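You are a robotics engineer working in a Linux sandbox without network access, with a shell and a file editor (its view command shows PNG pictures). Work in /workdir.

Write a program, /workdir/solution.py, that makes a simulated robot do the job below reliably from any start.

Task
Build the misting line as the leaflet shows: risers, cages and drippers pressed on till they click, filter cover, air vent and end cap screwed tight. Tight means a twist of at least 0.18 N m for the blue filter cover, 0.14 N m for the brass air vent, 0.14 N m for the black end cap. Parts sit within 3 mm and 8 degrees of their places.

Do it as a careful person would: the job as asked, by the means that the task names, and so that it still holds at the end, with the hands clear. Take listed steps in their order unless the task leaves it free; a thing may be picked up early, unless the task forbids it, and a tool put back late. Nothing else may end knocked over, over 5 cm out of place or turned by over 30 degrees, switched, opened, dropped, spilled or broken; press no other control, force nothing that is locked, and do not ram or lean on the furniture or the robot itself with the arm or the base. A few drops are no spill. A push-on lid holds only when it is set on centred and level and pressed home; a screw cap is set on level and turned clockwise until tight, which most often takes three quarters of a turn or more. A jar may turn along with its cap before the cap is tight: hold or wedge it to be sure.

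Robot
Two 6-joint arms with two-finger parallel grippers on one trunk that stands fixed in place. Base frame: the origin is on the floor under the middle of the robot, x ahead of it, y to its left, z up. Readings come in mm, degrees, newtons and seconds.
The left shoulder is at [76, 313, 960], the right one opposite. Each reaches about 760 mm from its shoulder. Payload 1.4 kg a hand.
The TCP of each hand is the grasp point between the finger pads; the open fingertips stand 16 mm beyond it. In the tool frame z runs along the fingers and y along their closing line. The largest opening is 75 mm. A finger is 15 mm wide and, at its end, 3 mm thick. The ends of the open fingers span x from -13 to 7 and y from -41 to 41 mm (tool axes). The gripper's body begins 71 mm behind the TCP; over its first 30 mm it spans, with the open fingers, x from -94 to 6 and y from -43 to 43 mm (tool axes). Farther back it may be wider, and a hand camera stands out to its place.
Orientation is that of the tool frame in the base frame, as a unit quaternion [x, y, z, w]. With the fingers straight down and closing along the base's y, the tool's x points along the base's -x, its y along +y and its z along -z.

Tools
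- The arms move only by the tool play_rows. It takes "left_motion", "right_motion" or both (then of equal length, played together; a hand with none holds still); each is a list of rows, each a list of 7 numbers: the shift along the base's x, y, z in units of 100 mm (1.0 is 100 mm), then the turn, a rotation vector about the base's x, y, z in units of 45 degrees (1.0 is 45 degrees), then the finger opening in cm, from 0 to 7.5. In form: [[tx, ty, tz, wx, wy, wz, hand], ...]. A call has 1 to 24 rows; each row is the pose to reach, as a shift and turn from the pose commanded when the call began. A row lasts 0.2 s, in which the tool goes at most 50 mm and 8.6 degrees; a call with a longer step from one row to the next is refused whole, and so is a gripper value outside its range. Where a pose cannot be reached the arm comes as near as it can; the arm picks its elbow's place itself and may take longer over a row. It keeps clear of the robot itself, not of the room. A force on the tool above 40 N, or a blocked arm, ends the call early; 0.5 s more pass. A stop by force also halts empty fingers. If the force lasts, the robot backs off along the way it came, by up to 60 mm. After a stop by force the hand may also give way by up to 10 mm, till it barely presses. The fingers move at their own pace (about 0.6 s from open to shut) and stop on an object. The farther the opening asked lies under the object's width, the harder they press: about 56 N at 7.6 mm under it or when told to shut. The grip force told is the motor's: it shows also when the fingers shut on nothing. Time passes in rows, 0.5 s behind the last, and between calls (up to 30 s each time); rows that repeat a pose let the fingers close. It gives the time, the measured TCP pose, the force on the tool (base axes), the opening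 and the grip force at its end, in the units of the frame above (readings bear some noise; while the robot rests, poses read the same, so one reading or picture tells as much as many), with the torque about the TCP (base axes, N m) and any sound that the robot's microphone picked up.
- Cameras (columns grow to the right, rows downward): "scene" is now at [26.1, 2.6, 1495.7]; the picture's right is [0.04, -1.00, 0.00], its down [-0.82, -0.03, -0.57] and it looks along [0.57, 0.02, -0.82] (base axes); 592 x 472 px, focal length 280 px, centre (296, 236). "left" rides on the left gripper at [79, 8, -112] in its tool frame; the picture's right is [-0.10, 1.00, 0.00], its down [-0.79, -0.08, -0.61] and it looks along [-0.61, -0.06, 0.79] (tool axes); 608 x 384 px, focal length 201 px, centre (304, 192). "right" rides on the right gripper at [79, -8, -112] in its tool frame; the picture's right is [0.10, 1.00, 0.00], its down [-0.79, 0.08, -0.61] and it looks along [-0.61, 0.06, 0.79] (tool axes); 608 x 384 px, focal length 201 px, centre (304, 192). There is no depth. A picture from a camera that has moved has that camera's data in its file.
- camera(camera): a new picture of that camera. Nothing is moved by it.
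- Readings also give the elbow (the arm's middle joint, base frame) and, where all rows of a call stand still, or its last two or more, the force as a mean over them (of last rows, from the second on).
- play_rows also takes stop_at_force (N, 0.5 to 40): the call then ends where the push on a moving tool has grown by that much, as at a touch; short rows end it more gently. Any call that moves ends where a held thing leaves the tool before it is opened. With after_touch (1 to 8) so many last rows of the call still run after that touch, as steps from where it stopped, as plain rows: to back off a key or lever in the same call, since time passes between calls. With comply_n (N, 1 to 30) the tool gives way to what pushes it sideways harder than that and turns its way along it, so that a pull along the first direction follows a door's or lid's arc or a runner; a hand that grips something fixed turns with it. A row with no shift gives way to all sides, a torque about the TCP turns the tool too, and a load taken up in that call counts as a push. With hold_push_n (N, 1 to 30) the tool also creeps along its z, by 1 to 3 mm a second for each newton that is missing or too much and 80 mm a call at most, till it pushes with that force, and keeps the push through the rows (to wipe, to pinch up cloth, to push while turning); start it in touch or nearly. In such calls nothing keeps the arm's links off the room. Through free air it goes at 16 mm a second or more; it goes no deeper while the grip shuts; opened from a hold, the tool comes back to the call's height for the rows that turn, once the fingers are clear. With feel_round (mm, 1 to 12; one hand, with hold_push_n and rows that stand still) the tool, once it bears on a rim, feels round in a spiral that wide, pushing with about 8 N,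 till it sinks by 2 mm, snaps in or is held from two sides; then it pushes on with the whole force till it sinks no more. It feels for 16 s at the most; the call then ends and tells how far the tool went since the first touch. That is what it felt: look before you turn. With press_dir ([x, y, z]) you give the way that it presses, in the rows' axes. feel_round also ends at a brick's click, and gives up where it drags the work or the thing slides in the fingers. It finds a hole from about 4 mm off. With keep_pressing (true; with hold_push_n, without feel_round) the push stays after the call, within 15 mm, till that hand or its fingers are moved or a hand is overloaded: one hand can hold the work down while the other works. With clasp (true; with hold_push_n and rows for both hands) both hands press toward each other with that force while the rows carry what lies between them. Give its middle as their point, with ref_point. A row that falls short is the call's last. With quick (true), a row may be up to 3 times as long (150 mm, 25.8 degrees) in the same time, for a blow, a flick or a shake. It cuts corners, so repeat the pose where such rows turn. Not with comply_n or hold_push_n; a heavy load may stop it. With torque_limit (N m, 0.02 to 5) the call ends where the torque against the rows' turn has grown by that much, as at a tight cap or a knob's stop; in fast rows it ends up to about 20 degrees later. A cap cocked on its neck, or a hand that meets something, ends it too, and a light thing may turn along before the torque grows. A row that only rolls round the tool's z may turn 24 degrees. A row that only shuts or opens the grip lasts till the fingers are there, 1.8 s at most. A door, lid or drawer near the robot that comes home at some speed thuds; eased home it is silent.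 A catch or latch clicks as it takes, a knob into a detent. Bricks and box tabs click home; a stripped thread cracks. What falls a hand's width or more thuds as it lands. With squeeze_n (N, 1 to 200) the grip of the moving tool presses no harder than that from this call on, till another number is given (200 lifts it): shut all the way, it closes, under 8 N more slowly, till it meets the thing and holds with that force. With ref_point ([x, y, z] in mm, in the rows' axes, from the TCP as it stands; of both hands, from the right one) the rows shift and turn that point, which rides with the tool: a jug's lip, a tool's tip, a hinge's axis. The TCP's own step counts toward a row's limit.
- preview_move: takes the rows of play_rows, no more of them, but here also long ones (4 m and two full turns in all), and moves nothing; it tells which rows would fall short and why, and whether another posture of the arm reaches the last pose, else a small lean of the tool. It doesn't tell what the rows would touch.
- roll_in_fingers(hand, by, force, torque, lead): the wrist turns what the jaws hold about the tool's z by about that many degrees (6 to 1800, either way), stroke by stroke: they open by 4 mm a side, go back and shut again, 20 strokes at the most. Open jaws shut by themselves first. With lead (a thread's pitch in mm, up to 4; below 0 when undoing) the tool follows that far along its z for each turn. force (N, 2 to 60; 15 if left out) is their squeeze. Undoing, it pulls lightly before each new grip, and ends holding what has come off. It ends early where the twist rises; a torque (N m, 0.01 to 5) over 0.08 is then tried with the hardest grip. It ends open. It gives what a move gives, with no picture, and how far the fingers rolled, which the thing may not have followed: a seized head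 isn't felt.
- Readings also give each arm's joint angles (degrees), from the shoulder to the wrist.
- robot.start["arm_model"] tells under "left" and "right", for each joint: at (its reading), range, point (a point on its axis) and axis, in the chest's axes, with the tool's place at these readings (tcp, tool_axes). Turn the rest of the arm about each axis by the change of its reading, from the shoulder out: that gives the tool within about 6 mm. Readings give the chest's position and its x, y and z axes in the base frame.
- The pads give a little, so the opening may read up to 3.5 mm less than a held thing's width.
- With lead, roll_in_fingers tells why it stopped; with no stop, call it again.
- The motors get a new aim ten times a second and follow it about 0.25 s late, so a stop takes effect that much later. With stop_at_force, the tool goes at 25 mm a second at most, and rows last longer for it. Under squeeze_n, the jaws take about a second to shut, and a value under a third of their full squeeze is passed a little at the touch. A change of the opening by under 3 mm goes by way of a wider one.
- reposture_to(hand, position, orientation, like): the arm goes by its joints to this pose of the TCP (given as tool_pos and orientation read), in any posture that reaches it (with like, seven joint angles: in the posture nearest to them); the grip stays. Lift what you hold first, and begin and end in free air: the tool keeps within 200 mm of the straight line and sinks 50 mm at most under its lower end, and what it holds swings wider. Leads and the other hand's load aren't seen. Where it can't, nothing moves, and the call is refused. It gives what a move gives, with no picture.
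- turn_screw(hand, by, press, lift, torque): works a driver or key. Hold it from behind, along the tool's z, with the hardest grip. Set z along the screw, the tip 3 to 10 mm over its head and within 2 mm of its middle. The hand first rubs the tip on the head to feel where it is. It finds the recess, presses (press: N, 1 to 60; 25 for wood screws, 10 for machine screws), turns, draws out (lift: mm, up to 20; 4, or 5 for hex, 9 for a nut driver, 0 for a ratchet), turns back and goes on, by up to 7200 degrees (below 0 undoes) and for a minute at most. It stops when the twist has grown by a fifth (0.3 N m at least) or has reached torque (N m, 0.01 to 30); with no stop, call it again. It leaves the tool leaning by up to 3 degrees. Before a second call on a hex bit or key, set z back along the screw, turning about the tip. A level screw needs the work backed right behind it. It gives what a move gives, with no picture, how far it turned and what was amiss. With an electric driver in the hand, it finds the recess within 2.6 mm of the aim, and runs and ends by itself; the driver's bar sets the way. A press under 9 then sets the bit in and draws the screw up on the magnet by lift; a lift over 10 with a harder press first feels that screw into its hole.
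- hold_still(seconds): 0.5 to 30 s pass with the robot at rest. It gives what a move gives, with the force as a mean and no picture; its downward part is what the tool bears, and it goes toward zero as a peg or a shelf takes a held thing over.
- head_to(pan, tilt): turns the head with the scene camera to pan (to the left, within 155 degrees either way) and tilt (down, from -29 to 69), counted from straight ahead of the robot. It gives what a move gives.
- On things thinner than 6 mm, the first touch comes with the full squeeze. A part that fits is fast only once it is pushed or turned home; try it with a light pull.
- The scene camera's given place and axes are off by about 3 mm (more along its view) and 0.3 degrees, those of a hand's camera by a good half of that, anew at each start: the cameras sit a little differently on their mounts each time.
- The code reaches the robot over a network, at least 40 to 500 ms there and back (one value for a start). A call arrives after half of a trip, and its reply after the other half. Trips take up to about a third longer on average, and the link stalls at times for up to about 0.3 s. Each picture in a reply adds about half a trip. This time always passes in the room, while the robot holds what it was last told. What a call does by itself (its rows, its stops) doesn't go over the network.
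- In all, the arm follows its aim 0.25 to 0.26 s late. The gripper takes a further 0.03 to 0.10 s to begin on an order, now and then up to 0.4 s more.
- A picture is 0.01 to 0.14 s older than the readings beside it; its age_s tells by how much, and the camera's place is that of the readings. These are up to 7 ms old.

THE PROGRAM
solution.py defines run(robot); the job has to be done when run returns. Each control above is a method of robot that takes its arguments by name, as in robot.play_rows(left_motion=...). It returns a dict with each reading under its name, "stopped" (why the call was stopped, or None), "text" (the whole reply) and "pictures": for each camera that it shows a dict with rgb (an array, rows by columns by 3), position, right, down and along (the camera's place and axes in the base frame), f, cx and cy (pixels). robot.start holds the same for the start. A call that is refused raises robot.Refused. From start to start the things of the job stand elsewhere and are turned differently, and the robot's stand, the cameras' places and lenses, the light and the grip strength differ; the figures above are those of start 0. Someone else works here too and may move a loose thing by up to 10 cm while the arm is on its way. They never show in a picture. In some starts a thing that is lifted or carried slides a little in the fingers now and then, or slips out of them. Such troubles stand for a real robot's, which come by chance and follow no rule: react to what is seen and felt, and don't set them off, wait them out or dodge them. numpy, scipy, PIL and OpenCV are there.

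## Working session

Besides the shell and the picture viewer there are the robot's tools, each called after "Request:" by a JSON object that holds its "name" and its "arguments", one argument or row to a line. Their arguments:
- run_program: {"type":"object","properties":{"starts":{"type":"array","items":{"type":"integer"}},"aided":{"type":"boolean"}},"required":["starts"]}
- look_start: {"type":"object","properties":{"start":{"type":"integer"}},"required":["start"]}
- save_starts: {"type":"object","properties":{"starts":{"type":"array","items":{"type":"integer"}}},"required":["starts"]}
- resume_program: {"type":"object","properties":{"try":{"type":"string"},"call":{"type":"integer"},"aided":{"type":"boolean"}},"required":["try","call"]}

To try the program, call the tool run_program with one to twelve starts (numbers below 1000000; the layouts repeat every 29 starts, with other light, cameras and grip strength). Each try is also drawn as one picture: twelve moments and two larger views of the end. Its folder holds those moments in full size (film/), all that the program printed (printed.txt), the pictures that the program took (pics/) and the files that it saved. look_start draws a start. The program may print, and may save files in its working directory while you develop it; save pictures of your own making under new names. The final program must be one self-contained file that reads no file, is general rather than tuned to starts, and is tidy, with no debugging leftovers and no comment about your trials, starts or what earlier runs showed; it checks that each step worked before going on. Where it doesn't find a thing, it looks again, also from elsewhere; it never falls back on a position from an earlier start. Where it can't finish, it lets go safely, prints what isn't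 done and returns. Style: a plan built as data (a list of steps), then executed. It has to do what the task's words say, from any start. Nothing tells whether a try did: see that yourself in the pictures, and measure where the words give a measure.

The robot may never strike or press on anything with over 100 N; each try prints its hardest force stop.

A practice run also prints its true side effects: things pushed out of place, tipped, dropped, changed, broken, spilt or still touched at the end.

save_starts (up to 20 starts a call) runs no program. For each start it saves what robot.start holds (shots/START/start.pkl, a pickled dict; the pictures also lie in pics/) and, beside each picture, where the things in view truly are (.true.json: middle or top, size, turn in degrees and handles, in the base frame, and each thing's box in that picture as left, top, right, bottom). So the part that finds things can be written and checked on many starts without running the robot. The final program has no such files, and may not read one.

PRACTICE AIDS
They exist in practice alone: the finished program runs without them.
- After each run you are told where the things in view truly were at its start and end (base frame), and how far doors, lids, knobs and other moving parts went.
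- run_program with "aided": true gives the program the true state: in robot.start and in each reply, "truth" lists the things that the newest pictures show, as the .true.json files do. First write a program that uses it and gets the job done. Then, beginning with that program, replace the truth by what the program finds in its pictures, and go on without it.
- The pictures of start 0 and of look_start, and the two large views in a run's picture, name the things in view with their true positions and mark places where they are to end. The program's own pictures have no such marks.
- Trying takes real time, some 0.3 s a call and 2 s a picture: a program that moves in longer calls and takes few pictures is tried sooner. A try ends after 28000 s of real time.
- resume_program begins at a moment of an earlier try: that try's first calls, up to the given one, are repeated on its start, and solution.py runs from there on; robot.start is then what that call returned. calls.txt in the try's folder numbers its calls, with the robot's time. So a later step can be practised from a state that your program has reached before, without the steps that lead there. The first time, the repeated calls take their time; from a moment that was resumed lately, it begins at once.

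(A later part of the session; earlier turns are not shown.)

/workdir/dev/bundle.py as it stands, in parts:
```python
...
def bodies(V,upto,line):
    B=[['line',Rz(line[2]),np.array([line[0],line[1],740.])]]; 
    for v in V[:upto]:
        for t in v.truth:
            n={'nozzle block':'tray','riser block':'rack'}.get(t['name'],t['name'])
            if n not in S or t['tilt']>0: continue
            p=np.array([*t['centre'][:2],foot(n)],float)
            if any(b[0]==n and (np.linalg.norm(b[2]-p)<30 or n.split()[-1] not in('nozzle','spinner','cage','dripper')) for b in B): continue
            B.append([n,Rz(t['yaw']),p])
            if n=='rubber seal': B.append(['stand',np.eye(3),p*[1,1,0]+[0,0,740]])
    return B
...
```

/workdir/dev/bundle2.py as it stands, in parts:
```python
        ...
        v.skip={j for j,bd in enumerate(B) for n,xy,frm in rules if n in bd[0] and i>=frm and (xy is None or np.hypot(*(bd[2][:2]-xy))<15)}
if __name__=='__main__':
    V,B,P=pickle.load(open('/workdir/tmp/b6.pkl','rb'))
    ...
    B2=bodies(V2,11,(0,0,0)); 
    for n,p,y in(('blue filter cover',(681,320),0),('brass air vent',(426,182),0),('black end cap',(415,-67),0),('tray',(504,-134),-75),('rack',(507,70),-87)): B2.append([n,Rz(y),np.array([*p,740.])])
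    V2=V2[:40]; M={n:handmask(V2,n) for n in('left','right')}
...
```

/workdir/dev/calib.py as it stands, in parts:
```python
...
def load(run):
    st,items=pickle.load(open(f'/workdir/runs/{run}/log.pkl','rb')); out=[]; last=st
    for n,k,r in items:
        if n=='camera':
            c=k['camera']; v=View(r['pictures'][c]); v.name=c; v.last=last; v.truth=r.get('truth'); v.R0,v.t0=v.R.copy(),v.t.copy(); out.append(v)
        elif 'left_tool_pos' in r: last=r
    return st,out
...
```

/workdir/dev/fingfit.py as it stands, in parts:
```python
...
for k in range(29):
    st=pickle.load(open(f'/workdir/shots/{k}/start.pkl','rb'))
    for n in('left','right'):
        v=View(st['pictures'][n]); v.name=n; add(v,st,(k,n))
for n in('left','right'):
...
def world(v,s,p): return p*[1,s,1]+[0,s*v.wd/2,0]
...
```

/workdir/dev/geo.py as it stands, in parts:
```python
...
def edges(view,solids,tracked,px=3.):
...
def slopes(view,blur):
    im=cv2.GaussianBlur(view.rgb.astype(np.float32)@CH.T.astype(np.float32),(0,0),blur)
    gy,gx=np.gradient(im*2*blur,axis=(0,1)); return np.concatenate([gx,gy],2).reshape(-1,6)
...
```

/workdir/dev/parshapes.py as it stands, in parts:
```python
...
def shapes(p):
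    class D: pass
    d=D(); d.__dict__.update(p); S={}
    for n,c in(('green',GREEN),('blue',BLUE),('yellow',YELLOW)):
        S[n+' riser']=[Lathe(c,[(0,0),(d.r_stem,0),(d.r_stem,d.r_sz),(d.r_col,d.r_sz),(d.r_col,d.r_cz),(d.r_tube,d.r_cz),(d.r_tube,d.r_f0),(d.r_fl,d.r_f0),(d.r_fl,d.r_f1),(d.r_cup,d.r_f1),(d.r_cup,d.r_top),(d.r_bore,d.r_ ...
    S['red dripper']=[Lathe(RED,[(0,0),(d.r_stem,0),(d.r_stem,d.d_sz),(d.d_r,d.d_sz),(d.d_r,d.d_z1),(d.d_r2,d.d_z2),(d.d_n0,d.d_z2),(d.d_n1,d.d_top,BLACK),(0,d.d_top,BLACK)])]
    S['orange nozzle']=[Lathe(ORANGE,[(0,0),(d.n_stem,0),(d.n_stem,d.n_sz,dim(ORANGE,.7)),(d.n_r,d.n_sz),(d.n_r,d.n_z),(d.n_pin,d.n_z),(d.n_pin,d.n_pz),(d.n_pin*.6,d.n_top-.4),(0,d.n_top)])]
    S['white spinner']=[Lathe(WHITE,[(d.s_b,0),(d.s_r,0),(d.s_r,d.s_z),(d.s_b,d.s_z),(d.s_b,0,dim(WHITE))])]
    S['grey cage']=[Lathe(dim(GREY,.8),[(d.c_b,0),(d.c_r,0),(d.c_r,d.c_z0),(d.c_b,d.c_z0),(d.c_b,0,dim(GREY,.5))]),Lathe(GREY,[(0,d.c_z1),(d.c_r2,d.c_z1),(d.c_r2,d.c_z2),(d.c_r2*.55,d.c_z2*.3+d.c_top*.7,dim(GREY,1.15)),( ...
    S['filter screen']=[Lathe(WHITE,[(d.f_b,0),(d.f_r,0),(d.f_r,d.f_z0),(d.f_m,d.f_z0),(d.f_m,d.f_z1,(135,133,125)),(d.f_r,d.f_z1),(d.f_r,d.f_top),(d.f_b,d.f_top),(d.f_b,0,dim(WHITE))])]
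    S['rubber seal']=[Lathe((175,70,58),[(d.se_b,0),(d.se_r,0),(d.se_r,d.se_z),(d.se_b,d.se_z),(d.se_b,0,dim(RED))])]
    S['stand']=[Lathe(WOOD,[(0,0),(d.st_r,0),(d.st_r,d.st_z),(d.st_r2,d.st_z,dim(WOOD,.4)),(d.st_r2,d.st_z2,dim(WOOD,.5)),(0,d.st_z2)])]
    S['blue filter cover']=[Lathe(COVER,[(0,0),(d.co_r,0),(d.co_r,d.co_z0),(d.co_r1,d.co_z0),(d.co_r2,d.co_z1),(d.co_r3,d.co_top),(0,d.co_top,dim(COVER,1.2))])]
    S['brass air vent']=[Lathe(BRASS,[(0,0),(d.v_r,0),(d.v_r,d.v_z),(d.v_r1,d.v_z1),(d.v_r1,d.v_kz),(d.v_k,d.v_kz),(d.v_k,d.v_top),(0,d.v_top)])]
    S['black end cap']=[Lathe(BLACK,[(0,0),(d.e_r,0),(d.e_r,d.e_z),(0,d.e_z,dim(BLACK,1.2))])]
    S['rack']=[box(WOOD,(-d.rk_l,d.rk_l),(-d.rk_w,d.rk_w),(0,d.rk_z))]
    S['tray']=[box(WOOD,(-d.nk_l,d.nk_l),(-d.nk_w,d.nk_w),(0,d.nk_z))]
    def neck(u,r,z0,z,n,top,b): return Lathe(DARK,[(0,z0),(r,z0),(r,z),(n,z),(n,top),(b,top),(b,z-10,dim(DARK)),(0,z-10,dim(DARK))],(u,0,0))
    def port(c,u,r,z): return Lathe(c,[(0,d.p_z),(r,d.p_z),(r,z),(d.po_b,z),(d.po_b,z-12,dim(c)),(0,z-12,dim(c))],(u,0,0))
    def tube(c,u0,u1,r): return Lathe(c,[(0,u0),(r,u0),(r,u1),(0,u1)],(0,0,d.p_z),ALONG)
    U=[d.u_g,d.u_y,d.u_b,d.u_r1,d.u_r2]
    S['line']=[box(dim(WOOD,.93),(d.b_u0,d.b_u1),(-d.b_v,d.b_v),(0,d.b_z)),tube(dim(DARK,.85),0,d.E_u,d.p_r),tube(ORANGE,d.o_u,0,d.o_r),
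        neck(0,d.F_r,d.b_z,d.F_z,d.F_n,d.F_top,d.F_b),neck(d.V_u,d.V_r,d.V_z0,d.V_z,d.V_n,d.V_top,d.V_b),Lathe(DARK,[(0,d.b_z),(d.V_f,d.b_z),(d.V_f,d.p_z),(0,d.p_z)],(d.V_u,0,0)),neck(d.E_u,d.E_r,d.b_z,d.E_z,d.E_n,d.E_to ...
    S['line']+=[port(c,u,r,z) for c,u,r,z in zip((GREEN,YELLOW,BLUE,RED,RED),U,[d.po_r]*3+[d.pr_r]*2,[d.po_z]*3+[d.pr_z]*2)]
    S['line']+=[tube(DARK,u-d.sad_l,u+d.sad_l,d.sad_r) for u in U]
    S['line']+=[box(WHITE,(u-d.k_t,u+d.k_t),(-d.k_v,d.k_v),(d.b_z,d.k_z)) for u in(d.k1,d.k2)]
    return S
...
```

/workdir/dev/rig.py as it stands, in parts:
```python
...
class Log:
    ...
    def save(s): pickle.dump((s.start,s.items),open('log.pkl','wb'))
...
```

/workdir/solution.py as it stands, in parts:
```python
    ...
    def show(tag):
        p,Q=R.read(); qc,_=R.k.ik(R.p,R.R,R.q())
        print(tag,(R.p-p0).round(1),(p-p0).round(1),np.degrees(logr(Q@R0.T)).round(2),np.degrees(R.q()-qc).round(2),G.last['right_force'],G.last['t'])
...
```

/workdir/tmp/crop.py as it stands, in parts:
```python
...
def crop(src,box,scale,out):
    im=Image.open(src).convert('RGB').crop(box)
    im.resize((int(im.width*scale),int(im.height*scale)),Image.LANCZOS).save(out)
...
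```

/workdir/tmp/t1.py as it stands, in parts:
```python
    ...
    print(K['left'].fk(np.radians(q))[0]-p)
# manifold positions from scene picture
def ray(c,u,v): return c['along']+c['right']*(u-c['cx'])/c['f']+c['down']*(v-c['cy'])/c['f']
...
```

View /workdir/tmp/a.png

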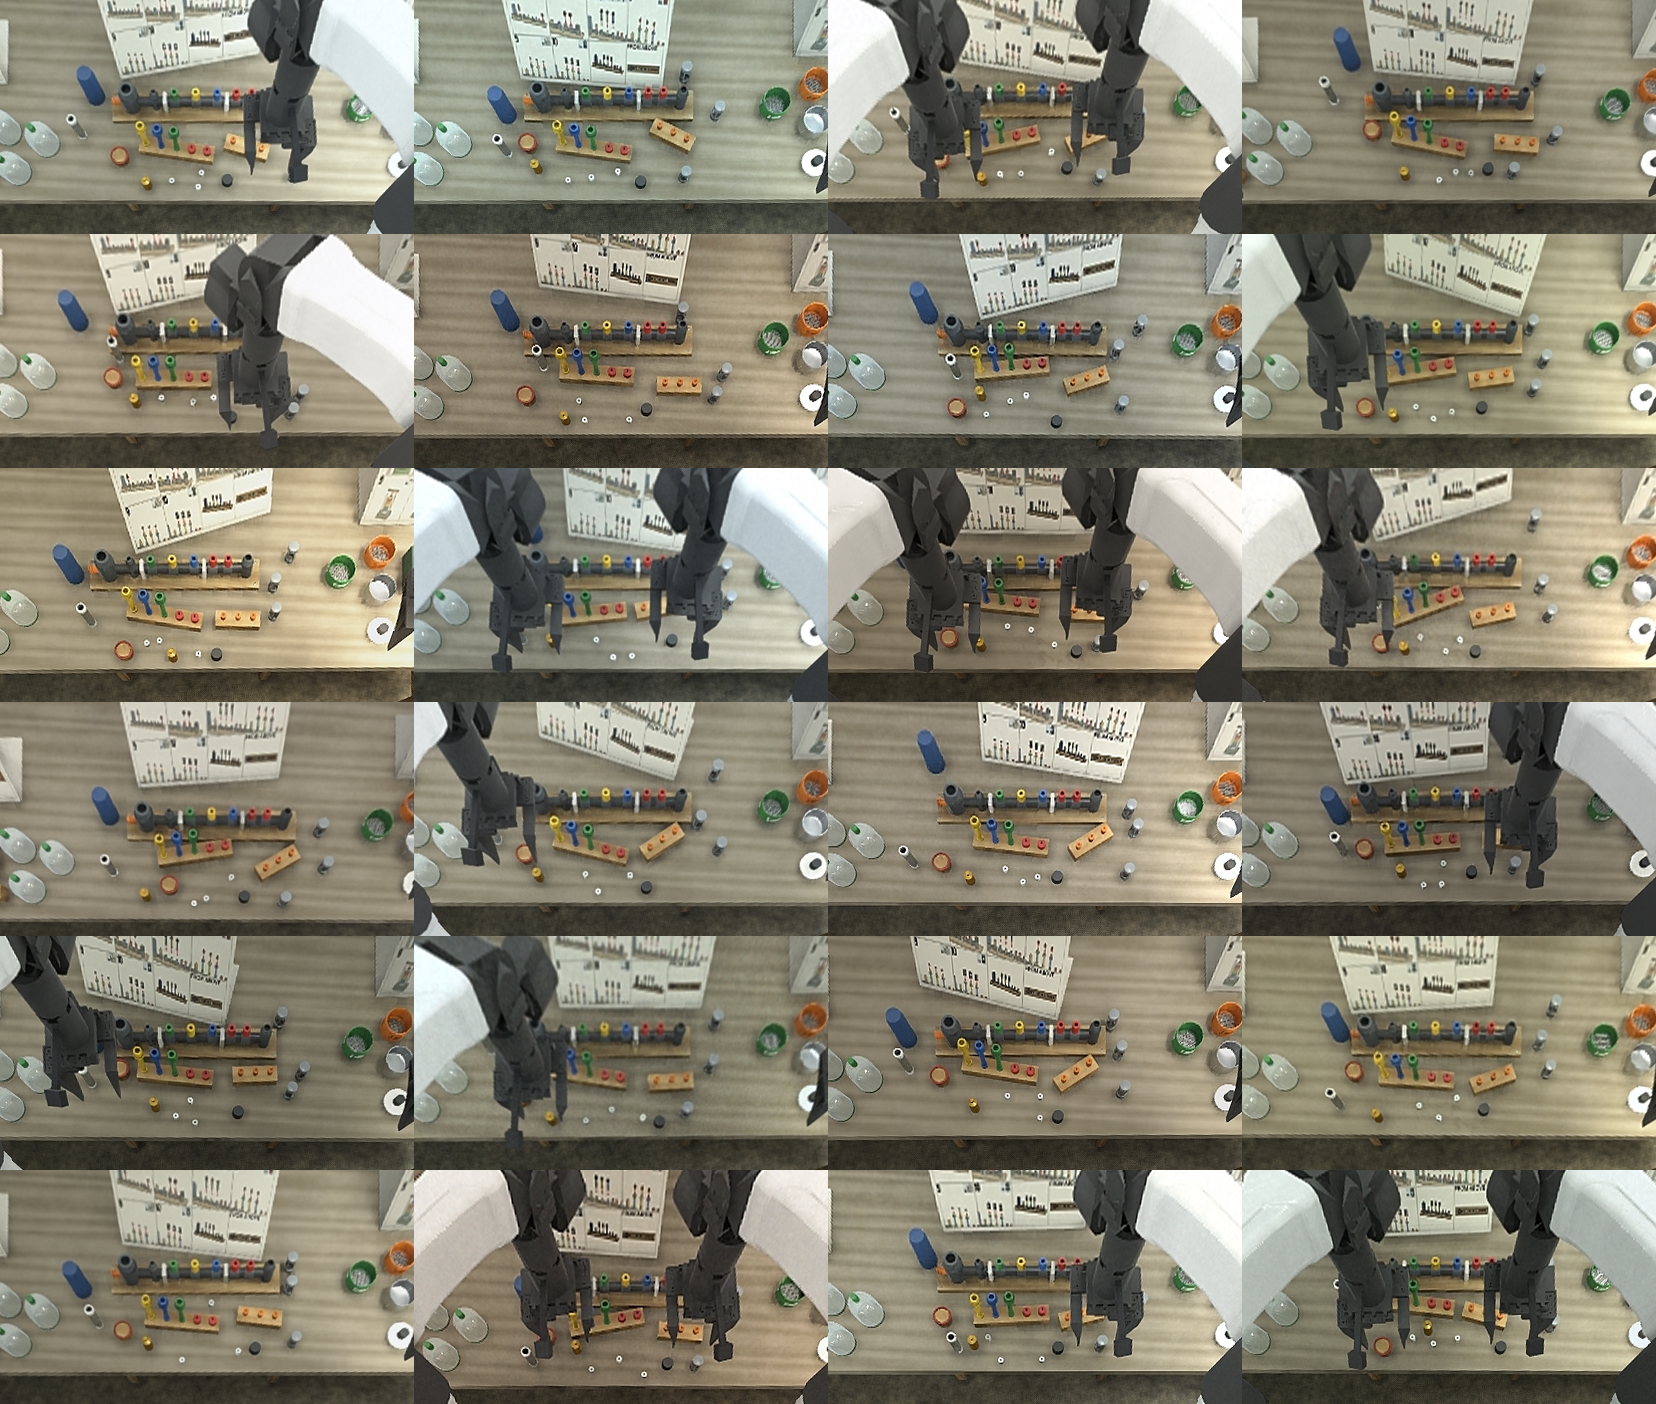

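```bash
mkdir -p /workdir/dev/src; cd /workdir/dev/src; cat > 1_geometry.py <<'E'
"""Builds the misting line of the leaflet.

The program keeps a model of the table: every part as a simple solid, and the
errors of both arms and all cameras.  A Kalman filter corrects it with the
outlines in each picture.  PLAN, at the end, lists the steps.
Lengths are in mm, angles in radians unless a name says otherwise.
"""
import itertools
from collections import namedtuple

import cv2
import numpy as np
from scipy.spatial import ConvexHull
from scipy.spatial.transform import Rotation

DEG = np.pi / 180
UP = np.array([0.0, 0.0, 1.0])
TABLE = 740.0


# ---------------------------------------------------------------- poses

def unit(v):
    v = np.asarray(v, float)
    return v / np.maximum(np.linalg.norm(v, axis=-1, keepdims=True), 1e-9)


def skew(v):
    return np.array([[0, -v[2], v[1]], [v[2], 0, -v[0]], [-v[1], v[0], 0]])


def rot(v):
    angle = np.sqrt(np.dot(v, v)) + 1e-12
    k = skew(v) / angle
    return np.eye(3) + np.sin(angle) * k + (1 - np.cos(angle)) * k @ k


def turn_of(R):
    return Rotation.from_matrix(R).as_rotvec()


def aiming(a, b):
    """The shortest rotation that takes direction a to direction b."""
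    axis = np.cross(a, b)
    return rot(unit(axis) * np.arctan2(np.linalg.norm(axis), np.dot(a, b)))


def pose(t=(0, 0, 0), R=np.eye(3)):
    T = np.eye(4)
    T[:3, :3], T[:3, 3] = R, t
    return T


def inverse(T):
    return pose(-T[:3, 3] @ T[:3, :3], T[:3, :3].T)


def carry(T, points):
    return np.asarray(points, float) @ T[:3, :3].T + T[:3, 3]


def raised(T, height):
    return pose(UP * height) @ T


def adjoint(T):
    R = T[:3, :3]
    return np.block([[R, skew(T[:3, 3]) @ R], [0 * R, R]])


def gap(A, B):
    """Shift and turn that lead from pose A to pose B."""
    return np.r_[B[:3, 3] - A[:3, 3], turn_of(B[:3, :3] @ A[:3, :3].T)]


def moved(T, step):
    return pose(T[:3, 3] + step[:3], rot(step[3:]) @ T[:3, :3])


def tool_axes(heading, tilt):
    """Fingers leaning forward from straight down by tilt, closing level."""
    return rot(UP * heading) @ rot([0, -tilt, 0]) @ np.diag([-1.0, 1.0, -1.0])


def heading_of(T):
    return np.arctan2(-T[0, 1], T[1, 1])


def spread(level, height, lean, yaw=0.0):
    """Standard deviations of a pose, from mm and degrees."""
    return np.array([level, level, height, lean * DEG, lean * DEG, yaw * DEG])


# ---------------------------------------------------------------- solids

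VAGUE = (np.nan,) * 3       # the colour of what hides things but has no usable outline


class Lathe:
    """A solid of revolution; its profile (r, z[, colour]) runs out, up and in."""

    def __init__(self, colour, profile, at=(0, 0, 0), R=np.eye(3)):
        self.at, self.R, self.tone = np.array(at, float), R, colour
        self.r, self.z = np.array([p[:2] for p in profile], float).T
        self.colours = np.array([p[2] if p[2:] else colour for p in profile[1:]], float)
        self.dr, self.dz = np.diff(self.r), np.diff(self.z)
        self.middle = self.at + R[:, 2] * (self.z.min() + self.z.max()) / 2
        self.size = np.hypot(self.r.max(), np.ptp(self.z) / 2)
        self.corners = np.vstack([self.circle(r, z, 12)[0] for r, z in zip(self.r, self.z)]) @ R.T + at

    @staticmethod
    def circle(r, z, count):
        a = np.arange(count) * 2 * np.pi / count
        return np.c_[r * np.cos(a), r * np.sin(a), z + 0 * a], np.c_[-np.sin(a), np.cos(a), 0 * a]

    def hit(self, eye, rays):
        """Distance, colour and normal where each ray meets the solid."""
        o, d = (eye - self.at) @ self.R, rays @ self.R
        r0, z0, flat = self.r[:-1], self.z[:-1], self.dz == 0
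        rise, run = np.where(flat, 1, self.dz), np.where(flat, self.dr, 1)
        k, dz = self.dr / rise, d[:, 2:] + 1e-12
        ro, oo = r0 + k * (o[2] - z0), o[:2] @ o[:2]
        dd, od = (d[:, :2] ** 2).sum(1)[:, None], (d[:, :2] @ o[:2])[:, None]
        a, b = dd - (k * dz) ** 2 + 1e-12, od - ro * k * dz
        root = b * b - a * (oo - ro * ro)
        t = np.where(flat, (z0 - o[2]) / dz, (-b - np.sign(rise) * np.sqrt(np.abs(root))) / a)
        f = np.where(flat, (np.sqrt(np.abs(oo + t * (2 * od + t * dd))) - r0) / run, (o[2] + t * dz - z0) / rise)
        t = np.where((f >= 0) & (f <= 1) & (t > 1) & (flat | (root > 0)), t, np.inf)
        face, t = t.argmin(1), t.min(1)
        out = unit(o[:2] + np.minimum(t, 1e4)[:, None] * d[:, :2])
        return t, self.colours[face], unit(np.c_[out * self.dz[face, None], -self.dr[face]]) @ self.R.T

    def outline(self, eye, step):
        """Points and tangents of the rims and of the flanks as seen from eye."""
        e = (eye - self.at) @ self.R
        lines = [self.circle(r, z, int(min(2 * np.pi * r / step, 90)))
                 for r, z in zip(self.r, self.z) if r > step]
        for r, z, dr, dz in zip(self.r, self.z, self.dr, self.dz):
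            count = int(min(dz / step + 0.3, 40))
            cosine = (r + dr / dz * (e[2] - z)) / np.hypot(e[0], e[1]) if count > 0 else 1
            if abs(cosine) < 1:
                for a in np.arctan2(e[1], e[0]) + np.arccos(cosine) * np.array([1, -1]):
                    out = np.array([np.cos(a), np.sin(a), 0])
                    lines.append(segment(r * out + z * UP, dr * out + dz * UP, count))
        return [(points @ self.R.T + self.at, along @ self.R.T) for points, along in lines]

    def distance(self, points):
        p = (points - self.at) @ self.R
        wall = self.dz > 0
        out = np.hypot(p[:, :1], p[:, 1:2]) - np.maximum(self.r[:-1], self.r[1:])[wall]
        beyond = np.maximum(self.z[:-1][wall] - p[:, 2:], p[:, 2:] - self.z[1:][wall])
        return np.where((out > 0) & (beyond > 0), np.hypot(out, beyond), np.maximum(out, beyond)).min(1)


class Block:
    """A convex solid, given by its corners."""

    def __init__(self, colour, corners):
        self.corners, self.tone = np.array(corners, float), colour
        self.planes = np.unique(ConvexHull(self.corners).equations.round(5), axis=0)
        on = np.abs(self.corners @ self.planes[:, :3].T + self.planes[:, 3]) < 0.01
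        self.edges = [(a, b - a) for (a, i), (b, j) in itertools.combinations(zip(self.corners, on), 2)
                      if (i & j).sum() >= 2]
        self.middle = (self.corners.min(0) + self.corners.max(0)) / 2
        self.size = np.linalg.norm(self.corners - self.middle, axis=1).max()

    def hit(self, eye, rays):
        normals = self.planes[:, :3]
        facing = rays @ normals.T + 1e-12
        t = -(normals @ eye + self.planes[:, 3]) / facing
        enter = np.where(facing < 0, t, -np.inf)
        first = enter.max(1)
        first[(first > np.where(facing > 0, t, np.inf).min(1)) | (first < 1)] = np.inf
        return first, np.tile(np.array(self.tone, float), (len(rays), 1)), normals[enter.argmax(1)]

    def outline(self, eye, step):
        return [segment(start, run, int(min(np.linalg.norm(run) / step + 0.7, 50))) for start, run in self.edges]

    def distance(self, points):
        return (points @ self.planes[:, :3].T + self.planes[:, 3]).max(1)


def segment(start, run, count):
    return start + (np.arange(count)[:, None] + 0.5) / max(count, 1) * run, np.tile(unit(run), (count, 1))


def box(colour, xs, ys, zs):
    return Block(colour, list(itertools.product(xs, ys, zs)))


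def rod(colour, start, end, radius):
    run = np.subtract(end, start)
    length = np.linalg.norm(run)
    return Lathe(colour, [(0, 0), (radius, 0), (radius, length), (0, length)], start, aiming(UP, unit(run)))


def shade(colour, factor=0.3):
    return tuple(factor * c for c in colour)


E
cat > 2_kit.py <<'E'
# ---------------------------------------------------------------- the kit

RED, GREEN, BLUE, YELLOW = (185, 62, 55), (62, 135, 62), (62, 98, 172), (215, 180, 55)
ORANGE, BRASS, WOOD, NAVY = (215, 120, 52), (190, 138, 35), (185, 148, 98), (72, 102, 155)
WHITE, GREY, DARK, BLACK = (225, 224, 218), (135, 139, 140), (82, 85, 88), (58, 58, 58)
PAPER, TABLE_TOP = (215, 212, 196), (150, 141, 124)

# Distance of each socket from the filter, along the line.
FILTER, VENT, END = 0, 72, 400
GREEN_PORT, YELLOW_PORT, BLUE_PORT, RED_PORTS = 130, 190, 250, (303, 345)


def riser(colour):
    return [Lathe(colour, [(0, 0), (4.9, 0), (4.9, 14), (9.5, 14), (9.5, 19), (6.75, 19), (6.75, 75), (14.7, 75),
                           (14.7, 78), (10.75, 78), (10.75, 87.8), (7.3, 87.8), (7.3, 78, shade(colour)),
                           (0, 78, shade(colour))])]


def manifold():
    def neck(x, body, shoulder, thread, top, bore):
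        return Lathe(DARK, [(0, 11.4), (body, 11.4), (body, shoulder), (thread, shoulder), (thread, top), (bore, top),
                            (bore, 45, shade(DARK)), (0, 45, shade(DARK))], (x, 0, 0))

    pieces = [box(shade(WOOD, 0.93), (-59.5, 439.5), (-42.1, 42.1), (0, 11.4)),
              rod(shade(DARK, 0.85), (0, 0, 30), (END, 0, 30), 12), rod(ORANGE, (-52, 0, 30), (0, 0, 30), 8.1),
              neck(FILTER, 26.9, 55, 19.6, 72, 13.5), neck(VENT, 12.9, 52, 7.15, 63, 4.1),
              neck(END, 16.45, 52, 10.7, 64, 9.55)]
    pieces += [box(WHITE, (x - 5, x + 5), (-16.8, 16.8), (11.4, 42.6)) for x in (101, 278)]
    for x, colour in zip((GREEN_PORT, YELLOW_PORT, BLUE_PORT) + RED_PORTS, (GREEN, YELLOW, BLUE, RED, RED)):
        pieces.append(rod(DARK, (x - 13, 0, 30), (x + 13, 0, 30), 14.35))
        pieces.append(Lathe(colour, [(0, 30), (10.4, 30), (10.4, 62), (5.3, 62), (5.3, 48, shade(colour)),
                                     (0, 48, shade(colour))], (x, 0, 0)))
    return pieces


SHAPES = {
    "manifold": manifold(),
    "leaflet": [Block(PAPER, [(x, y, z) for x in (-210, 210) for y, z in ((-96, 0), (96, 0), (0, 265))])],
    "riser block": [box(WOOD, (-110, 110), (-22.5, 22.5), (0, 20))],
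    "nozzle block": [box(WOOD, (-65, 65), (-22.5, 22.5), (0, 20))],
    "seal stand": [Lathe(WOOD, [(0, 0), (24.5, 0), (24.5, 15.7), (18.9, 15.7, shade(WOOD, 0.4)),
                                (18.9, 19, shade(WOOD, 0.5)), (0, 19)])],
    "seal": [Lathe((175, 70, 58), [(21.9, 0), (27.15, 0), (27.15, 4), (21.9, 4), (21.9, 0, shade(RED))])],
    "screen": [Lathe(WHITE, [(8.85, 0), (12.55, 0), (12.55, 6.7), (11.5, 6.7), (11.5, 63.2, (135, 133, 125)),
                             (12.55, 63.2), (12.55, 69.9), (8.85, 69.9), (8.85, 0, shade(WHITE))])],
    "cover": [Lathe(NAVY, [(0, 0), (27.45, 0), (27.45, 19), (25.5, 19), (24.4, 68.3), (19.9, 78),
                           (0, 78, shade(NAVY, 1.2))])],
    "end cap": [Lathe(BLACK, [(0, 0), (16.7, 0), (16.7, 16.8), (0, 16.8, shade(BLACK, 1.2))])],
    "vent": [Lathe(BRASS, [(0, 0), (13.4, 0), (13.4, 34.8), (5, 38.1), (5, 44), (0, 44)])],
    "dripper": [Lathe(RED, [(0, 0), (4.9, 0), (4.9, 14.4), (11.85, 14.4), (11.85, 26.3), (3.1, 26.3),
                            (2.25, 36.2, BLACK), (0, 36.2, BLACK)])],
    "green riser": riser(GREEN),
    "yellow riser": riser(YELLOW),
    "blue riser": riser(BLUE),
    "nozzle": [Lathe(ORANGE, [(0, 0), (7.1, 0), (7.1, 10.2, shade(ORANGE, 0.8)), (8.1, 10.2), (8.1, 20), (2.45, 20),
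                              (2.45, 26), (1.5, 28), (0, 28.4)])],
    "spinner": [Lathe(WHITE, [(3.1, 0), (7.66, 0), (7.66, 10), (3.1, 10), (3.1, 0, shade(WHITE))])],
    "cage": [Lathe(shade(GREY, 0.8), [(11.45, 0), (14.65, 0), (14.65, 8.5), (11.45, 8.5),
                                      (11.45, 0, shade(GREY, 0.5))]),
             Lathe(GREY, [(0, 33), (14.7, 33), (14.7, 40), (8, 42.5, shade(GREY, 1.15)),
                          (0, 43.3, shade(GREY, 1.15))])],
}

# The places that each holder offers, and the holder that each kind of part comes in.
HOLES = {"riser block": [(x, 0, 6) for x in (-90, -45, 0, 45, 90)],
         "nozzle block": [(x, 0, 14) for x in (-43.3, 0, 43.3)],
         "seal stand": [(0, 0, 15.7)]}
HOLDER = {"seal": "seal stand", "nozzle": "nozzle block", "dripper": "riser block", "green riser": "riser block",
          "yellow riser": "riser block", "blue riser": "riser block"}


def hand_shape(width):
    """The two fingers, and the rest of the hand that its camera sees, in the tool's frame."""
    def slab(colour, side, rows):
        return Block(colour, [(x, side * (width / 2 + y), z) for z, far, outer in rows
                              for x in (6.2, far) for y in (0.155 - 0.049 * z, outer)])

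    fingers = [slab(BLACK, side, rows) for side in (1, -1) for rows in (
        [(15, -1.9, 2.85), (8, -11.7, 4.05), (-5, -24.3, 6.3), (-12, -30, 7.5)], [(-12, -30, 7.5), (-44, -56, 20.7)])]
    rest = [slab(VAGUE, side, [(-43, -60, 22), (-71, -94, 33)]) for side in (1, -1)]
    rest += [box(VAGUE, (-94, 9), (-46, 46), (-102, -57)), rod(VAGUE, (-44, 0, -100), (-44, 0, -240), 33)]
    return fingers, rest


def hand_points(width):
    """Points on the edges and faces of the whole hand, to test it for room."""
    fingers, rest = hand_shape(width)
    backs = [Block(VAGUE, [(x, side * (width / 2 + y), z) for x, z, outer in ((-7, 15, 3), (-21, 0, 6), (-94, -56, 26))
                           for y in (2, outer)] + [(6, side * (width / 2 + 2), -56)]) for side in (1, -1)]
    lens = Block(VAGUE, [(x, y, z) for x, z in ((68, -118), (88, -104), (104, -123), (85, -138)) for y in (-28, 28)])
    blocks = fingers + backs + rest[:3] + [lens, box(VAGUE, (-15, 75), (-18, 18), (-129, -117))]
    lines = [(block.corners, None) for block in blocks]
    for block in blocks:
        lines += block.outline(None, 4 if block in fingers else 10)
    return np.vstack([points for points, _ in lines] + [rest[3].corners])


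E
cat > 3_vision.py <<'E'
# ---------------------------------------------------------------- pictures

CHANNELS = np.array([[0.577, 0.577, 0.577], [1.2, 0, -1.2], [-0.7, 1.4, -0.7]], np.float32)

# The stretches of outline that a picture should show of one body: place, normal, the colour step
# across it, which side the body lies on, and how the place follows a small move of the body.
Outline = namedtuple("Outline", "uv normal step side slope")
Fit = namedtuple("Fit", "score twist info pull")


def picture_pose(picture):
    u, _, v = np.linalg.svd(np.c_[picture["right"], picture["down"], picture["along"]])
    return pose(picture["position"], u @ v)


class View:
    """A picture, with its colours balanced on the table's top."""

    def __init__(self, picture, camera):
        self.camera, self.pose, self.f = camera, camera.pose, picture["f"]
        self.centre = np.array([picture["cx"], picture["cy"]]) - 0.5
        self.rgb = np.asarray(picture["rgb"], np.float32)
        self.corner = np.array(self.rgb.shape[1::-1]) - 1
        tone = np.log((self.rgb[::4, ::4].reshape(-1, 3) + 1) / TABLE_TOP)
        tone = tone[(np.ptp(tone, axis=1) < 0.2) & (np.abs(tone.mean(1)) < 0.45)]
        if len(tone) > 100:
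            self.rgb = self.rgb / np.exp(np.median(tone, axis=0)).astype(np.float32)
        self.light = cv2.GaussianBlur((self.rgb / 255) ** 2.2, (0, 0), 0.6)
        self.slopes = {}

    def project(self, points):
        c = (points - self.pose[:3, 3]) @ self.pose[:3, :3]
        return c[..., :2] / np.maximum(c[..., 2:], 1) * self.f + self.centre, c[..., 2]

    def rays(self, uv):
        return unit(np.c_[(uv - self.centre) / self.f, np.ones(len(uv))]) @ self.pose[:3, :3].T

    def slope(self, points, T):
        """Pixels that points move by, for a small shift and turn of the frame T."""
        c = carry(inverse(self.pose), points)
        lens = np.concatenate([np.broadcast_to(np.eye(2), (len(c), 2, 2)), -(c[:, :2] / c[:, 2:])[:, :, None]], 2)
        shift = lens * (self.f / c[:, 2, None, None]) @ self.pose[:3, :3].T @ T[:3, :3]
        return np.concatenate([shift, np.cross(carry(inverse(T), points)[:, None], shift)], 2)

    def match(self, line, uv, reach):
        """Offset along the normal, and quality, of the edge that lies nearest to each place."""
        s = np.arange(-reach - 0.5, reach + 0.6, 0.5)
        at, along = uv[:, None] + s[:, None] * line.normal[:, None], line.normal[:, None, ::-1] * [1, -1]
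        light = sum(cv2.remap(self.light, (at + k * along).astype(np.float32), None, cv2.INTER_CUBIC,
                              borderMode=cv2.BORDER_REPLICATE) for k in (-1, 0, 1))
        light = np.maximum(light / 3, 1e-5)
        seen, wanted = 255 * light ** (1 / 2.2) @ CHANNELS.T, line.step @ CHANNELS.T
        quality = likeness(seen[:, 2:] - seen[:, :-2], wanted[:, None], 0.12)
        edge = np.einsum("nsc,nc->ns", light[:, 2:] - light[:, :-2], wanted @ CHANNELS / (light.mean(1) + 0.01) ** 0.55)
        peak = (edge[:, 1:-1] >= edge[:, :-2]) & (edge[:, 1:-1] > edge[:, 2:])
        rank = peak * quality[:, 1:-1] * np.exp(-1.4 * (s[2:-2] / reach) ** 2)
        i, j = np.arange(len(uv)), rank.argmax(1) + 1
        a, b, c = edge[i, j - 1], edge[i, j], edge[i, j + 1]
        offset = s[j + 1] + 0.25 * np.clip((a - c) / np.minimum(a - 2 * b + c, -1e-9), -1, 1)
        before, after = light[i, j - 1].mean(1), light[i, j + 3].mean(1)
        bloom = 0.3 * (after - before) / (after + before)       # bright things look larger than they are
        return offset + bloom, quality[i, j] * (rank.max(1) > 0.02)

    def search(self, line, cov, rng, tries=400):
        """The move of a body, within cov, that lays its outline best on the picture's edges."""
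        some = rng.permutation(len(line.uv))[:250]
        uv, normal, wanted = line.uv[some], line.normal[some].astype(np.float32), line.step[some] @ CHANNELS.T
        values, vectors = np.linalg.eigh(cov)
        root = vectors * np.sqrt(np.abs(values))
        slope = (line.slope[some] @ root).reshape(-1, 6).T
        blur = np.sqrt((slope ** 2).sum() / len(uv)) / 2
        best, width = np.zeros((1, 6)), 1.3
        for count in (tries, tries // 2, tries // 3, tries // 4):
            z = np.vstack([best, best[rng.integers(len(best), size=count)] + width * rng.normal(size=(count, 6))])
            x, y = np.clip(uv + 0.5 + (z @ slope).reshape(len(z), -1, 2), 0, self.corner).astype(int).transpose(2, 0, 1)
            both = self.gradients(int(np.clip(blur * width, 1, 4)))[y, x]
            across = both[..., :3] * normal[:, :1] + both[..., 3:] * normal[:, 1:]
            fits = likeness(across, wanted.astype(np.float32), 0.15, np.linalg.norm(both, axis=2))
            best, width = z[np.argsort(0.002 * (z * z).sum(1) - fits.mean(1))[:6]], width * 0.42
        return root @ best[0]

    def gradients(self, blur):
        if blur not in self.slopes:
            down, right = np.gradient(cv2.GaussianBlur(self.rgb @ CHANNELS.T, (0, 0), blur) * 2 * blur, axis=(0, 1))
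            self.slopes[blur] = np.dstack([right, down])
        return self.slopes[blur]

    def settle(self, line, twist, cov):
        """Fits a body's outline from a first guess; also tells how much the picture knows of its pose."""
        rows = np.einsum("nk,nkj->nj", line.normal, line.slope)
        rows = np.c_[rows, 0.15 * line.side, 0.06 * line.normal]    # the whole outline may be swollen or displaced
        prior = np.eye(9)
        prior[:6, :6] = np.linalg.inv(cov + np.diag(spread(0.02, 0.02, 0.02, 0.02) ** 2))
        x = np.r_[twist, 0, 0, 0]
        for reach, tolerance in ((2.5, 1.2), (2, 0.7), (1.5, 0.5), (1.5, 0.4)):
            shift = line.slope @ x[:6]
            offset, quality = self.match(line, line.uv + shift, reach)
            offset += (shift * line.normal).sum(1)
            for _ in range(2):
                weight = quality / (1 + ((offset - rows @ x) / tolerance / 1.5) ** 2) ** 2
                weight *= min(1, 120 / (weight.sum() + 1)) / 0.35 ** 2
                info, pull = rows.T * weight @ rows, rows.T * weight @ offset
                x = np.linalg.solve(info + prior, pull)
        contrast = np.minimum(np.linalg.norm(line.step, axis=1), 70)
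        close = np.minimum(quality / 0.5, 1) * np.exp(-((offset - rows @ x) / 0.8) ** 2)
        through = info[:6, 6:] @ np.linalg.inv(info[6:, 6:] + np.eye(3))
        return Fit(close @ contrast / (contrast.sum() + 100), x[:6],
                   info[:6, :6] - through @ info[6:, :6], pull[:6] - through @ pull[6:])

    def fit(self, line, cov, rng):
        best = self.settle(line, np.zeros(6), cov)
        if best.score < 0.62:
            best = max(best, self.settle(line, self.search(line, cov, rng), cov), key=lambda fit: fit.score)
        return best


def likeness(seen, wanted, share, strength=None):
    """0 to 1: how well a colour gradient agrees with the expected step."""
    size = np.linalg.norm(wanted, axis=-1)
    along = np.maximum((seen * wanted).sum(-1) / size, 0)
    strength = np.linalg.norm(seen, axis=-1) if strength is None else strength
    return (along / (strength + 2)) ** 2 * np.tanh(along / (4 + share * size))


def resemblance(rgb, colour):
    """0 to 1 for each pixel: how much more it looks like the colour than like the table."""
    def nearness(colour, luma, chroma):
        d = np.log((rgb + 12) / np.add(colour, 12, dtype=np.float32))
        mean = d.mean(-1)
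        return np.exp(-0.5 * (((d - mean[..., None]) ** 2).sum(-1) / chroma ** 2 + (mean / luma) ** 2))

    near = nearness(colour, 0.3, 0.07 + 0.45 * np.log(np.add(colour, 12)).std())
    return near / (near + nearness(TABLE_TOP, 0.25, 0.06) + 0.15)


def cast(solids, eye, rays):
    """Distance, number and colour of the first of the solids, (pieces, pose), that each ray meets."""
    depth = np.where(rays[:, 2] < -0.02, (TABLE - eye[2]) / np.minimum(rays[:, 2], -0.02), 1e4)
    who, rgb = np.full(len(rays), -1), np.tile(np.array(TABLE_TOP, float), (len(rays), 1))
    for number, (pieces, T) in enumerate(solids):
        o, d = carry(inverse(T), eye), rays @ T[:3, :3]
        for piece in pieces:
            to = piece.middle - o
            clear = to @ to - piece.size ** 2
            near = np.flatnonzero(d @ to > (np.sqrt(clear) if clear > 0 else -np.inf))
            if len(near):
                t, colour, normal = piece.hit(o, d[near])
                first = t < depth[near]
                near = near[first]
                depth[near], who[near] = t[first], number
                rgb[near] = colour[first] * (0.72 + 0.28 * normal[first] @ T[2, :3])[:, None]
    return depth, who, rgb


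def outlines(view, solids, numbers):
    """For each numbered solid, the Outline that the view should show, or None."""
    eye, points, tangents, owner = view.pose[:3, 3], [np.zeros((0, 3))], [np.zeros((0, 3))], []
    for number in numbers:
        pieces, T = solids[number]
        o = carry(inverse(T), eye)
        for piece in pieces:
            distance = max(np.linalg.norm(piece.middle - o) - piece.size / 2, 40)
            step = np.clip(piece.size * view.f / distance / 6, 1.2, 3.5) * distance / view.f
            for p, t in piece.outline(o, step):
                points.append(carry(T, p))
                tangents.append(t @ T[:3, :3].T)
                owner += [number] * len(p)
    points, tangents, owner = np.vstack(points), np.vstack(tangents), np.array(owner, int)
    uv, ahead = view.project(points)
    keep = (ahead > 20) & (uv > 4).all(1) & (uv < view.corner - 4).all(1)
    points, tangents, owner, uv = points[keep], tangents[keep], owner[keep], uv[keep]
    normal = unit(view.project(points + 0.01 * tangents)[0] - uv)[:, ::-1] * [-1, 1]
    across = uv + np.array([-2, -0.4, 0.4, 2])[:, None, None] * normal
    depth, who, rgb = (a.reshape(4, len(uv), *a.shape[1:]) for a in cast(solids, eye, view.rays(across.reshape(-1, 2))))
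    distance, step = np.linalg.norm(points - eye, axis=1), rgb[2] - rgb[1]
    size, crowd = np.linalg.norm(step, axis=1), np.linalg.norm(rgb[[0, 3]] - rgb[[1, 2]], axis=2).max(0)
    side = 1.0 * (who[1] == owner) - (who[2] == owner)
    clean = ((np.abs(depth[1:3].min(0) - distance) < 2 + 0.03 * distance) & (who[1:3] == owner).any(0)
             & (size > np.where(side, 14, 22)) & (crowd < 0.45 * size))
    found = []
    for number in numbers:
        k = clean & (owner == number)
        found.append(Outline(uv[k], normal[k], step[k], side[k], view.slope(points[k], solids[number][1]))
                     if k.sum() >= 8 else None)
    return found


E
cat > 4_world.py <<'E'
# ---------------------------------------------------------------- the model of the table

STANDING, IN_HOLE, HELD = spread(3, 0.1, 0.2, 2), spread(0.7, 0.2, 2.5), spread(2, 2, 5)
WORK_AREA = np.mgrid[300:960:3, -520:520:3].transpose(1, 2, 0).astype(np.float32)


class Body:
    """A part, holder or camera whose pose, given in its parent's frame, the filter estimates."""

    def __init__(self, world, kind):
        self.world, self.kind, self.pieces = world, kind, SHAPES.get(kind, [])
        self.slot = world.enrol(self, 6)
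        self.parent = self.local = self.slack = self.score = None
        self.misses, self.fitted = 0, False

    @property
    def known(self):
        return self.local is not None and (self.parent is None or self.parent.known)

    @property
    def pose(self):
        return self.parent.pose @ self.local if self.parent else self.local

    def put(self, parent, local, doubt, slack=None):
        """Sets the pose anew. The slack is how far it may jump from one picture to the next."""
        self.parent, self.local, self.slack = parent, local, doubt if slack is None else slack
        self.misses = 0
        self.world.cov[self.slot, :] = self.world.cov[:, self.slot] = 0
        self.loosen(doubt)

    def loosen(self, doubt):
        self.world.cov[self.slot, self.slot] += np.diag(doubt ** 2)

    def jacobian(self):
        J = self.parent.jacobian() if self.parent else np.zeros((6, len(self.world.cov)))
        J[:, self.slot] += adjoint(self.pose)
        return J

    def nudge(self, step):
        if self.local is not None:
            self.local = self.local @ pose(step[:3], rot(step[3:]))

    def holds(self, other):
        return other is self or other is not None and self.holds(other.parent)


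class World:
    """Everything the program believes, and the Kalman filter that corrects it."""

    def __init__(self, kinds):
        self.cov, self.members, self.arms = np.zeros((0, 0)), [], []
        self.rng = np.random.default_rng(0)
        self.bodies = [Body(self, kind) for kind in kinds]
        self.line = self.of_kind("manifold")[0]

    def enrol(self, member, count):
        self.members.append(member)
        self.cov = np.pad(self.cov, (0, count))
        return slice(len(self.cov) - count, len(self.cov))

    def of_kind(self, kind):
        return [body for body in self.bodies if body.kind == kind]

    def nudge(self, step):
        for member in self.members:
            member.nudge(step[member.slot])

    def solids(self):
        """The bodies that have a pose, and their solids followed by those of the arms."""
        bodies = [arm.fingers for arm in self.arms] + [body for body in self.bodies if body.known]
        return bodies, [(body.pieces, body.pose) for body in bodies] + [s for arm in self.arms for s in arm.solids()]

    def sights(self, view):
        """Each body that the view should show, its outline, and how the states move it before the camera."""
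        bodies, solids = self.solids()
        own, camera = view.camera.parent, view.camera.jacobian()
        numbers = [i for i, body in enumerate(bodies)
                   if body.kind != "fingers" or body.parent is own and not own.load]
        seen = [(bodies[i], line) for i, line in zip(numbers, outlines(view, solids, numbers)) if line]
        seen.sort(key=lambda pair: (pair[0].kind != "fingers", pair[0].kind == "leaflet", pair[0] is not self.line,
                                    -len(pair[1].uv)))
        return [(body, line, adjoint(inverse(body.pose)) @ (body.jacobian() - camera)) for body, line in seen]

    def align(self, view):
        """A first correction of an unsure camera, from all that stands on the table together."""
        lines = [line._replace(slope=line.slope @ adjoint(inverse(body.pose) @ self.line.pose))
                 for body, line, _ in self.sights(view)
                 if body.kind != "leaflet" and not any(arm.carries(body) for arm in self.arms)]
        if lines:
            whole = Outline(*map(np.concatenate, zip(*lines)))
            H = adjoint(inverse(self.line.pose)) @ (self.line.jacobian() - view.camera.jacobian())
            cov = H @ self.cov @ H.T
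            doubt = np.sqrt(np.median(np.einsum("nki,ij,nkj->n", whole.slope, cov, whole.slope)))
            if doubt > 2:
                twist = view.search(whole, cov, self.rng, 2500 if doubt > 5 else 600)
                return self.cov @ H.T @ np.linalg.solve(cov + 1e-9 * np.eye(6), twist)
        return np.zeros(len(self.cov))

    def observe(self, view):
        """Corrects the model by one picture, and scores every body that it should show."""
        total = self.align(view) if self.line.known else np.zeros(len(self.cov))
        self.nudge(total)
        for _ in range(3):
            view.pose = view.camera.pose
            step, cov, shift = -total, self.cov.copy(), 0
            for body in self.bodies:
                body.score = None
            for body, line, H in self.sights(view):
                mean, doubt, slack = H @ step, H @ cov @ H.T, np.diag(body.slack ** 2)
                fit = view.fit(line, doubt + slack + np.outer(mean, mean), self.rng)
                body.score = fit.score
                if fit.score < 0.42:
                    continue
                pull, gain = fit.pull - fit.info @ mean, np.linalg.inv(np.eye(6) + fit.info @ doubt)
                if (fit.twist - mean) @ gain @ pull > 20:
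                    if fit.score < 0.55 and body.parent not in self.arms:
                        continue
                    cov[body.slot, body.slot] += slack
                    gain = np.linalg.inv(np.eye(6) + fit.info @ (doubt + slack))
                gain = cov @ H.T @ gain
                step = step + gain @ pull
                cov -= gain @ fit.info @ H @ cov
                shift = max(shift, np.abs(line.slope @ fit.twist).mean())
            self.nudge(step)
            total += step
            if shift < 0.8:
                break
        self.cov, view.pose = (cov + cov.T) / 2, view.camera.pose
        for body in self.bodies:
            if body.score is not None:
                body.misses = body.misses + 1 if body.score < 0.3 else 0 if body.score > 0.42 else body.misses

    def proposals(self, view, body, turns, count):
        """Free places on the table where the picture has the colours of the body, turned in one of these ways."""
        solids, eye = self.solids()[1], view.pose[:3, 3]
        painted = np.zeros_like(view.rgb) + np.float32(TABLE_TOP)
        for pieces, T in solids:
            for piece in pieces:
                uv, ahead = view.project(carry(T, piece.corners))
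                if (ahead > 5).sum() > 2:
                    hull = cv2.convexHull(np.clip(uv[ahead > 5], -9000, 9000).round().astype(np.int32))
                    cv2.fillConvexPoly(painted, hull, VAGUE if piece.tone == PAPER else piece.tone)
        corners = np.vstack([piece.corners for piece in body.pieces])
        size, middle = np.ptp(corners, axis=0).max(), (corners.min(0) + corners.max(0)) / 2
        stride = 1 if size < 100 else 2
        grid, maps, found = WORK_AREA[::stride, ::stride], {}, []
        floor = (np.dstack([grid, 0 * grid[..., 0] + TABLE]) - eye) @ view.pose[:3, :3]
        floor = floor.astype(np.float32)
        for R in turns:
            lift = UP * -(corners @ R.T)[:, 2].min() - (R @ middle) * [1, 1, 0]
            score = np.zeros(grid.shape[:2], np.float32)
            for offset, colour, weight in self.sample(body, pose(lift + [600, 0, TABLE], R), eye):
                if colour not in maps:
                    free = np.nan_to_num(1 - resemblance(painted, colour) / 0.87)
                    maps[colour] = (resemblance(view.rgb, colour) * free + 0.15 * (1 - free)).astype(np.float32)
                c = floor + np.float32((offset - [600, 0, TABLE]) @ view.pose[:3, :3])
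                uv = c[..., :2] / np.maximum(c[..., 2:], 1) * np.float32(view.f) + np.float32(view.centre)
                score += weight * cv2.remap(maps[colour], uv, None, cv2.INTER_LINEAR)
            score -= 0.7 * cv2.GaussianBlur(score, (0, 0), min(size, 90) / 3 / stride)
            peaks = (score == cv2.dilate(score, np.ones((9, 9)))) & (score > 0.08)
            found += [(s, pose(lift + [*xy, TABLE], R)) for s, xy in zip(score[peaks], grid[peaks])]
        found.sort(key=lambda pair: -pair[0])
        free = (T for _, T in found if self.room(carry(T, corners[::3]), [body], floor=False) > -4)
        return list(itertools.islice(free, count))

    def sample(self, body, T, eye):
        """Some points of the body's surface that the eye sees, with their colours and weights."""
        points, tones = [], []
        for piece in body.pieces:
            mix = self.rng.dirichlet([0.6 / len(piece.corners) ** 0.5] * len(piece.corners), 150)
            rays = unit(carry(T, mix @ piece.corners) - eye)
            depth, who, rgb = cast([(body.pieces, T)], eye, rays)
            own = (who == 0) & (np.abs(np.log(rgb / piece.tone)).max(1) < 0.3)
            points += list((eye + rays * depth[:, None])[own][:max(24 // len(body.pieces), 2)])
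            tones += [piece.tone] * (len(points) - len(tones))
        return [(point, tone, 1 / tones.count(tone) / len(set(tones))) for point, tone in zip(points, tones)]

    def find(self, view, body, lying=False):
        """Looks for one body all over a picture. Tells whether it was found."""
        before, body.local, places = (body.parent, body.local), None, []
        holder = self.of_kind(HOLDER[body.kind])[0] if body.kind in HOLDER else None
        if holder and holder.known:
            taken = [other.local[0, 3] for other in self.bodies if other.parent is holder and other.known]
            places = [(holder, pose(hole), IN_HOLE) for hole in HOLES[holder.kind]
                      if all(abs(hole[0] - x) > 10 for x in taken)]
        if lying:
            turns = [rot(UP * yaw * DEG) @ rot([0, 90 * DEG, 0]) for yaw in range(0, 360, 20)]
            places = [(None, T, spread(3, 3, 8)) for T in self.proposals(view, body, turns, 12)]
        elif not holder:
            yaws = {"manifold": range(-120, -59, 3), "leaflet": range(-120, -59, 4), "riser block": range(0, 180, 5),
                    "nozzle block": range(0, 180, 6)}.get(body.kind, [0])
            places = [(None, T, STANDING) for T in self.proposals(view, body, [rot(UP * y * DEG) for y in yaws], 5)]
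        best = (0.45, None)
        for body.parent, body.local, doubt in places:
            wide = doubt if body.parent else doubt * (3 if body.kind == "leaflet" else 1.3)
            for _ in range(2):
                bodies, solids = self.solids()
                line, = outlines(view, solids, [bodies.index(body)])
                if line:
                    fit = view.fit(line, np.diag(wide ** 2), self.rng)
                    body.nudge(fit.twist)
            if line and fit.score > best[0]:
                best = (fit.score, (body.parent, body.local, doubt))
        body.parent, body.local = before
        if best[1]:
            body.put(*best[1])
            body.score = best[0]
            if body is self.line:
                body.slack = np.zeros(6)
        return best[1] is not None

    def room(self, points, ignore=(), floor=True):
        """The least distance from the points to the table and to all bodies but the ignored ones."""
        least = points[:, 2].min() - TABLE if floor else 1e3
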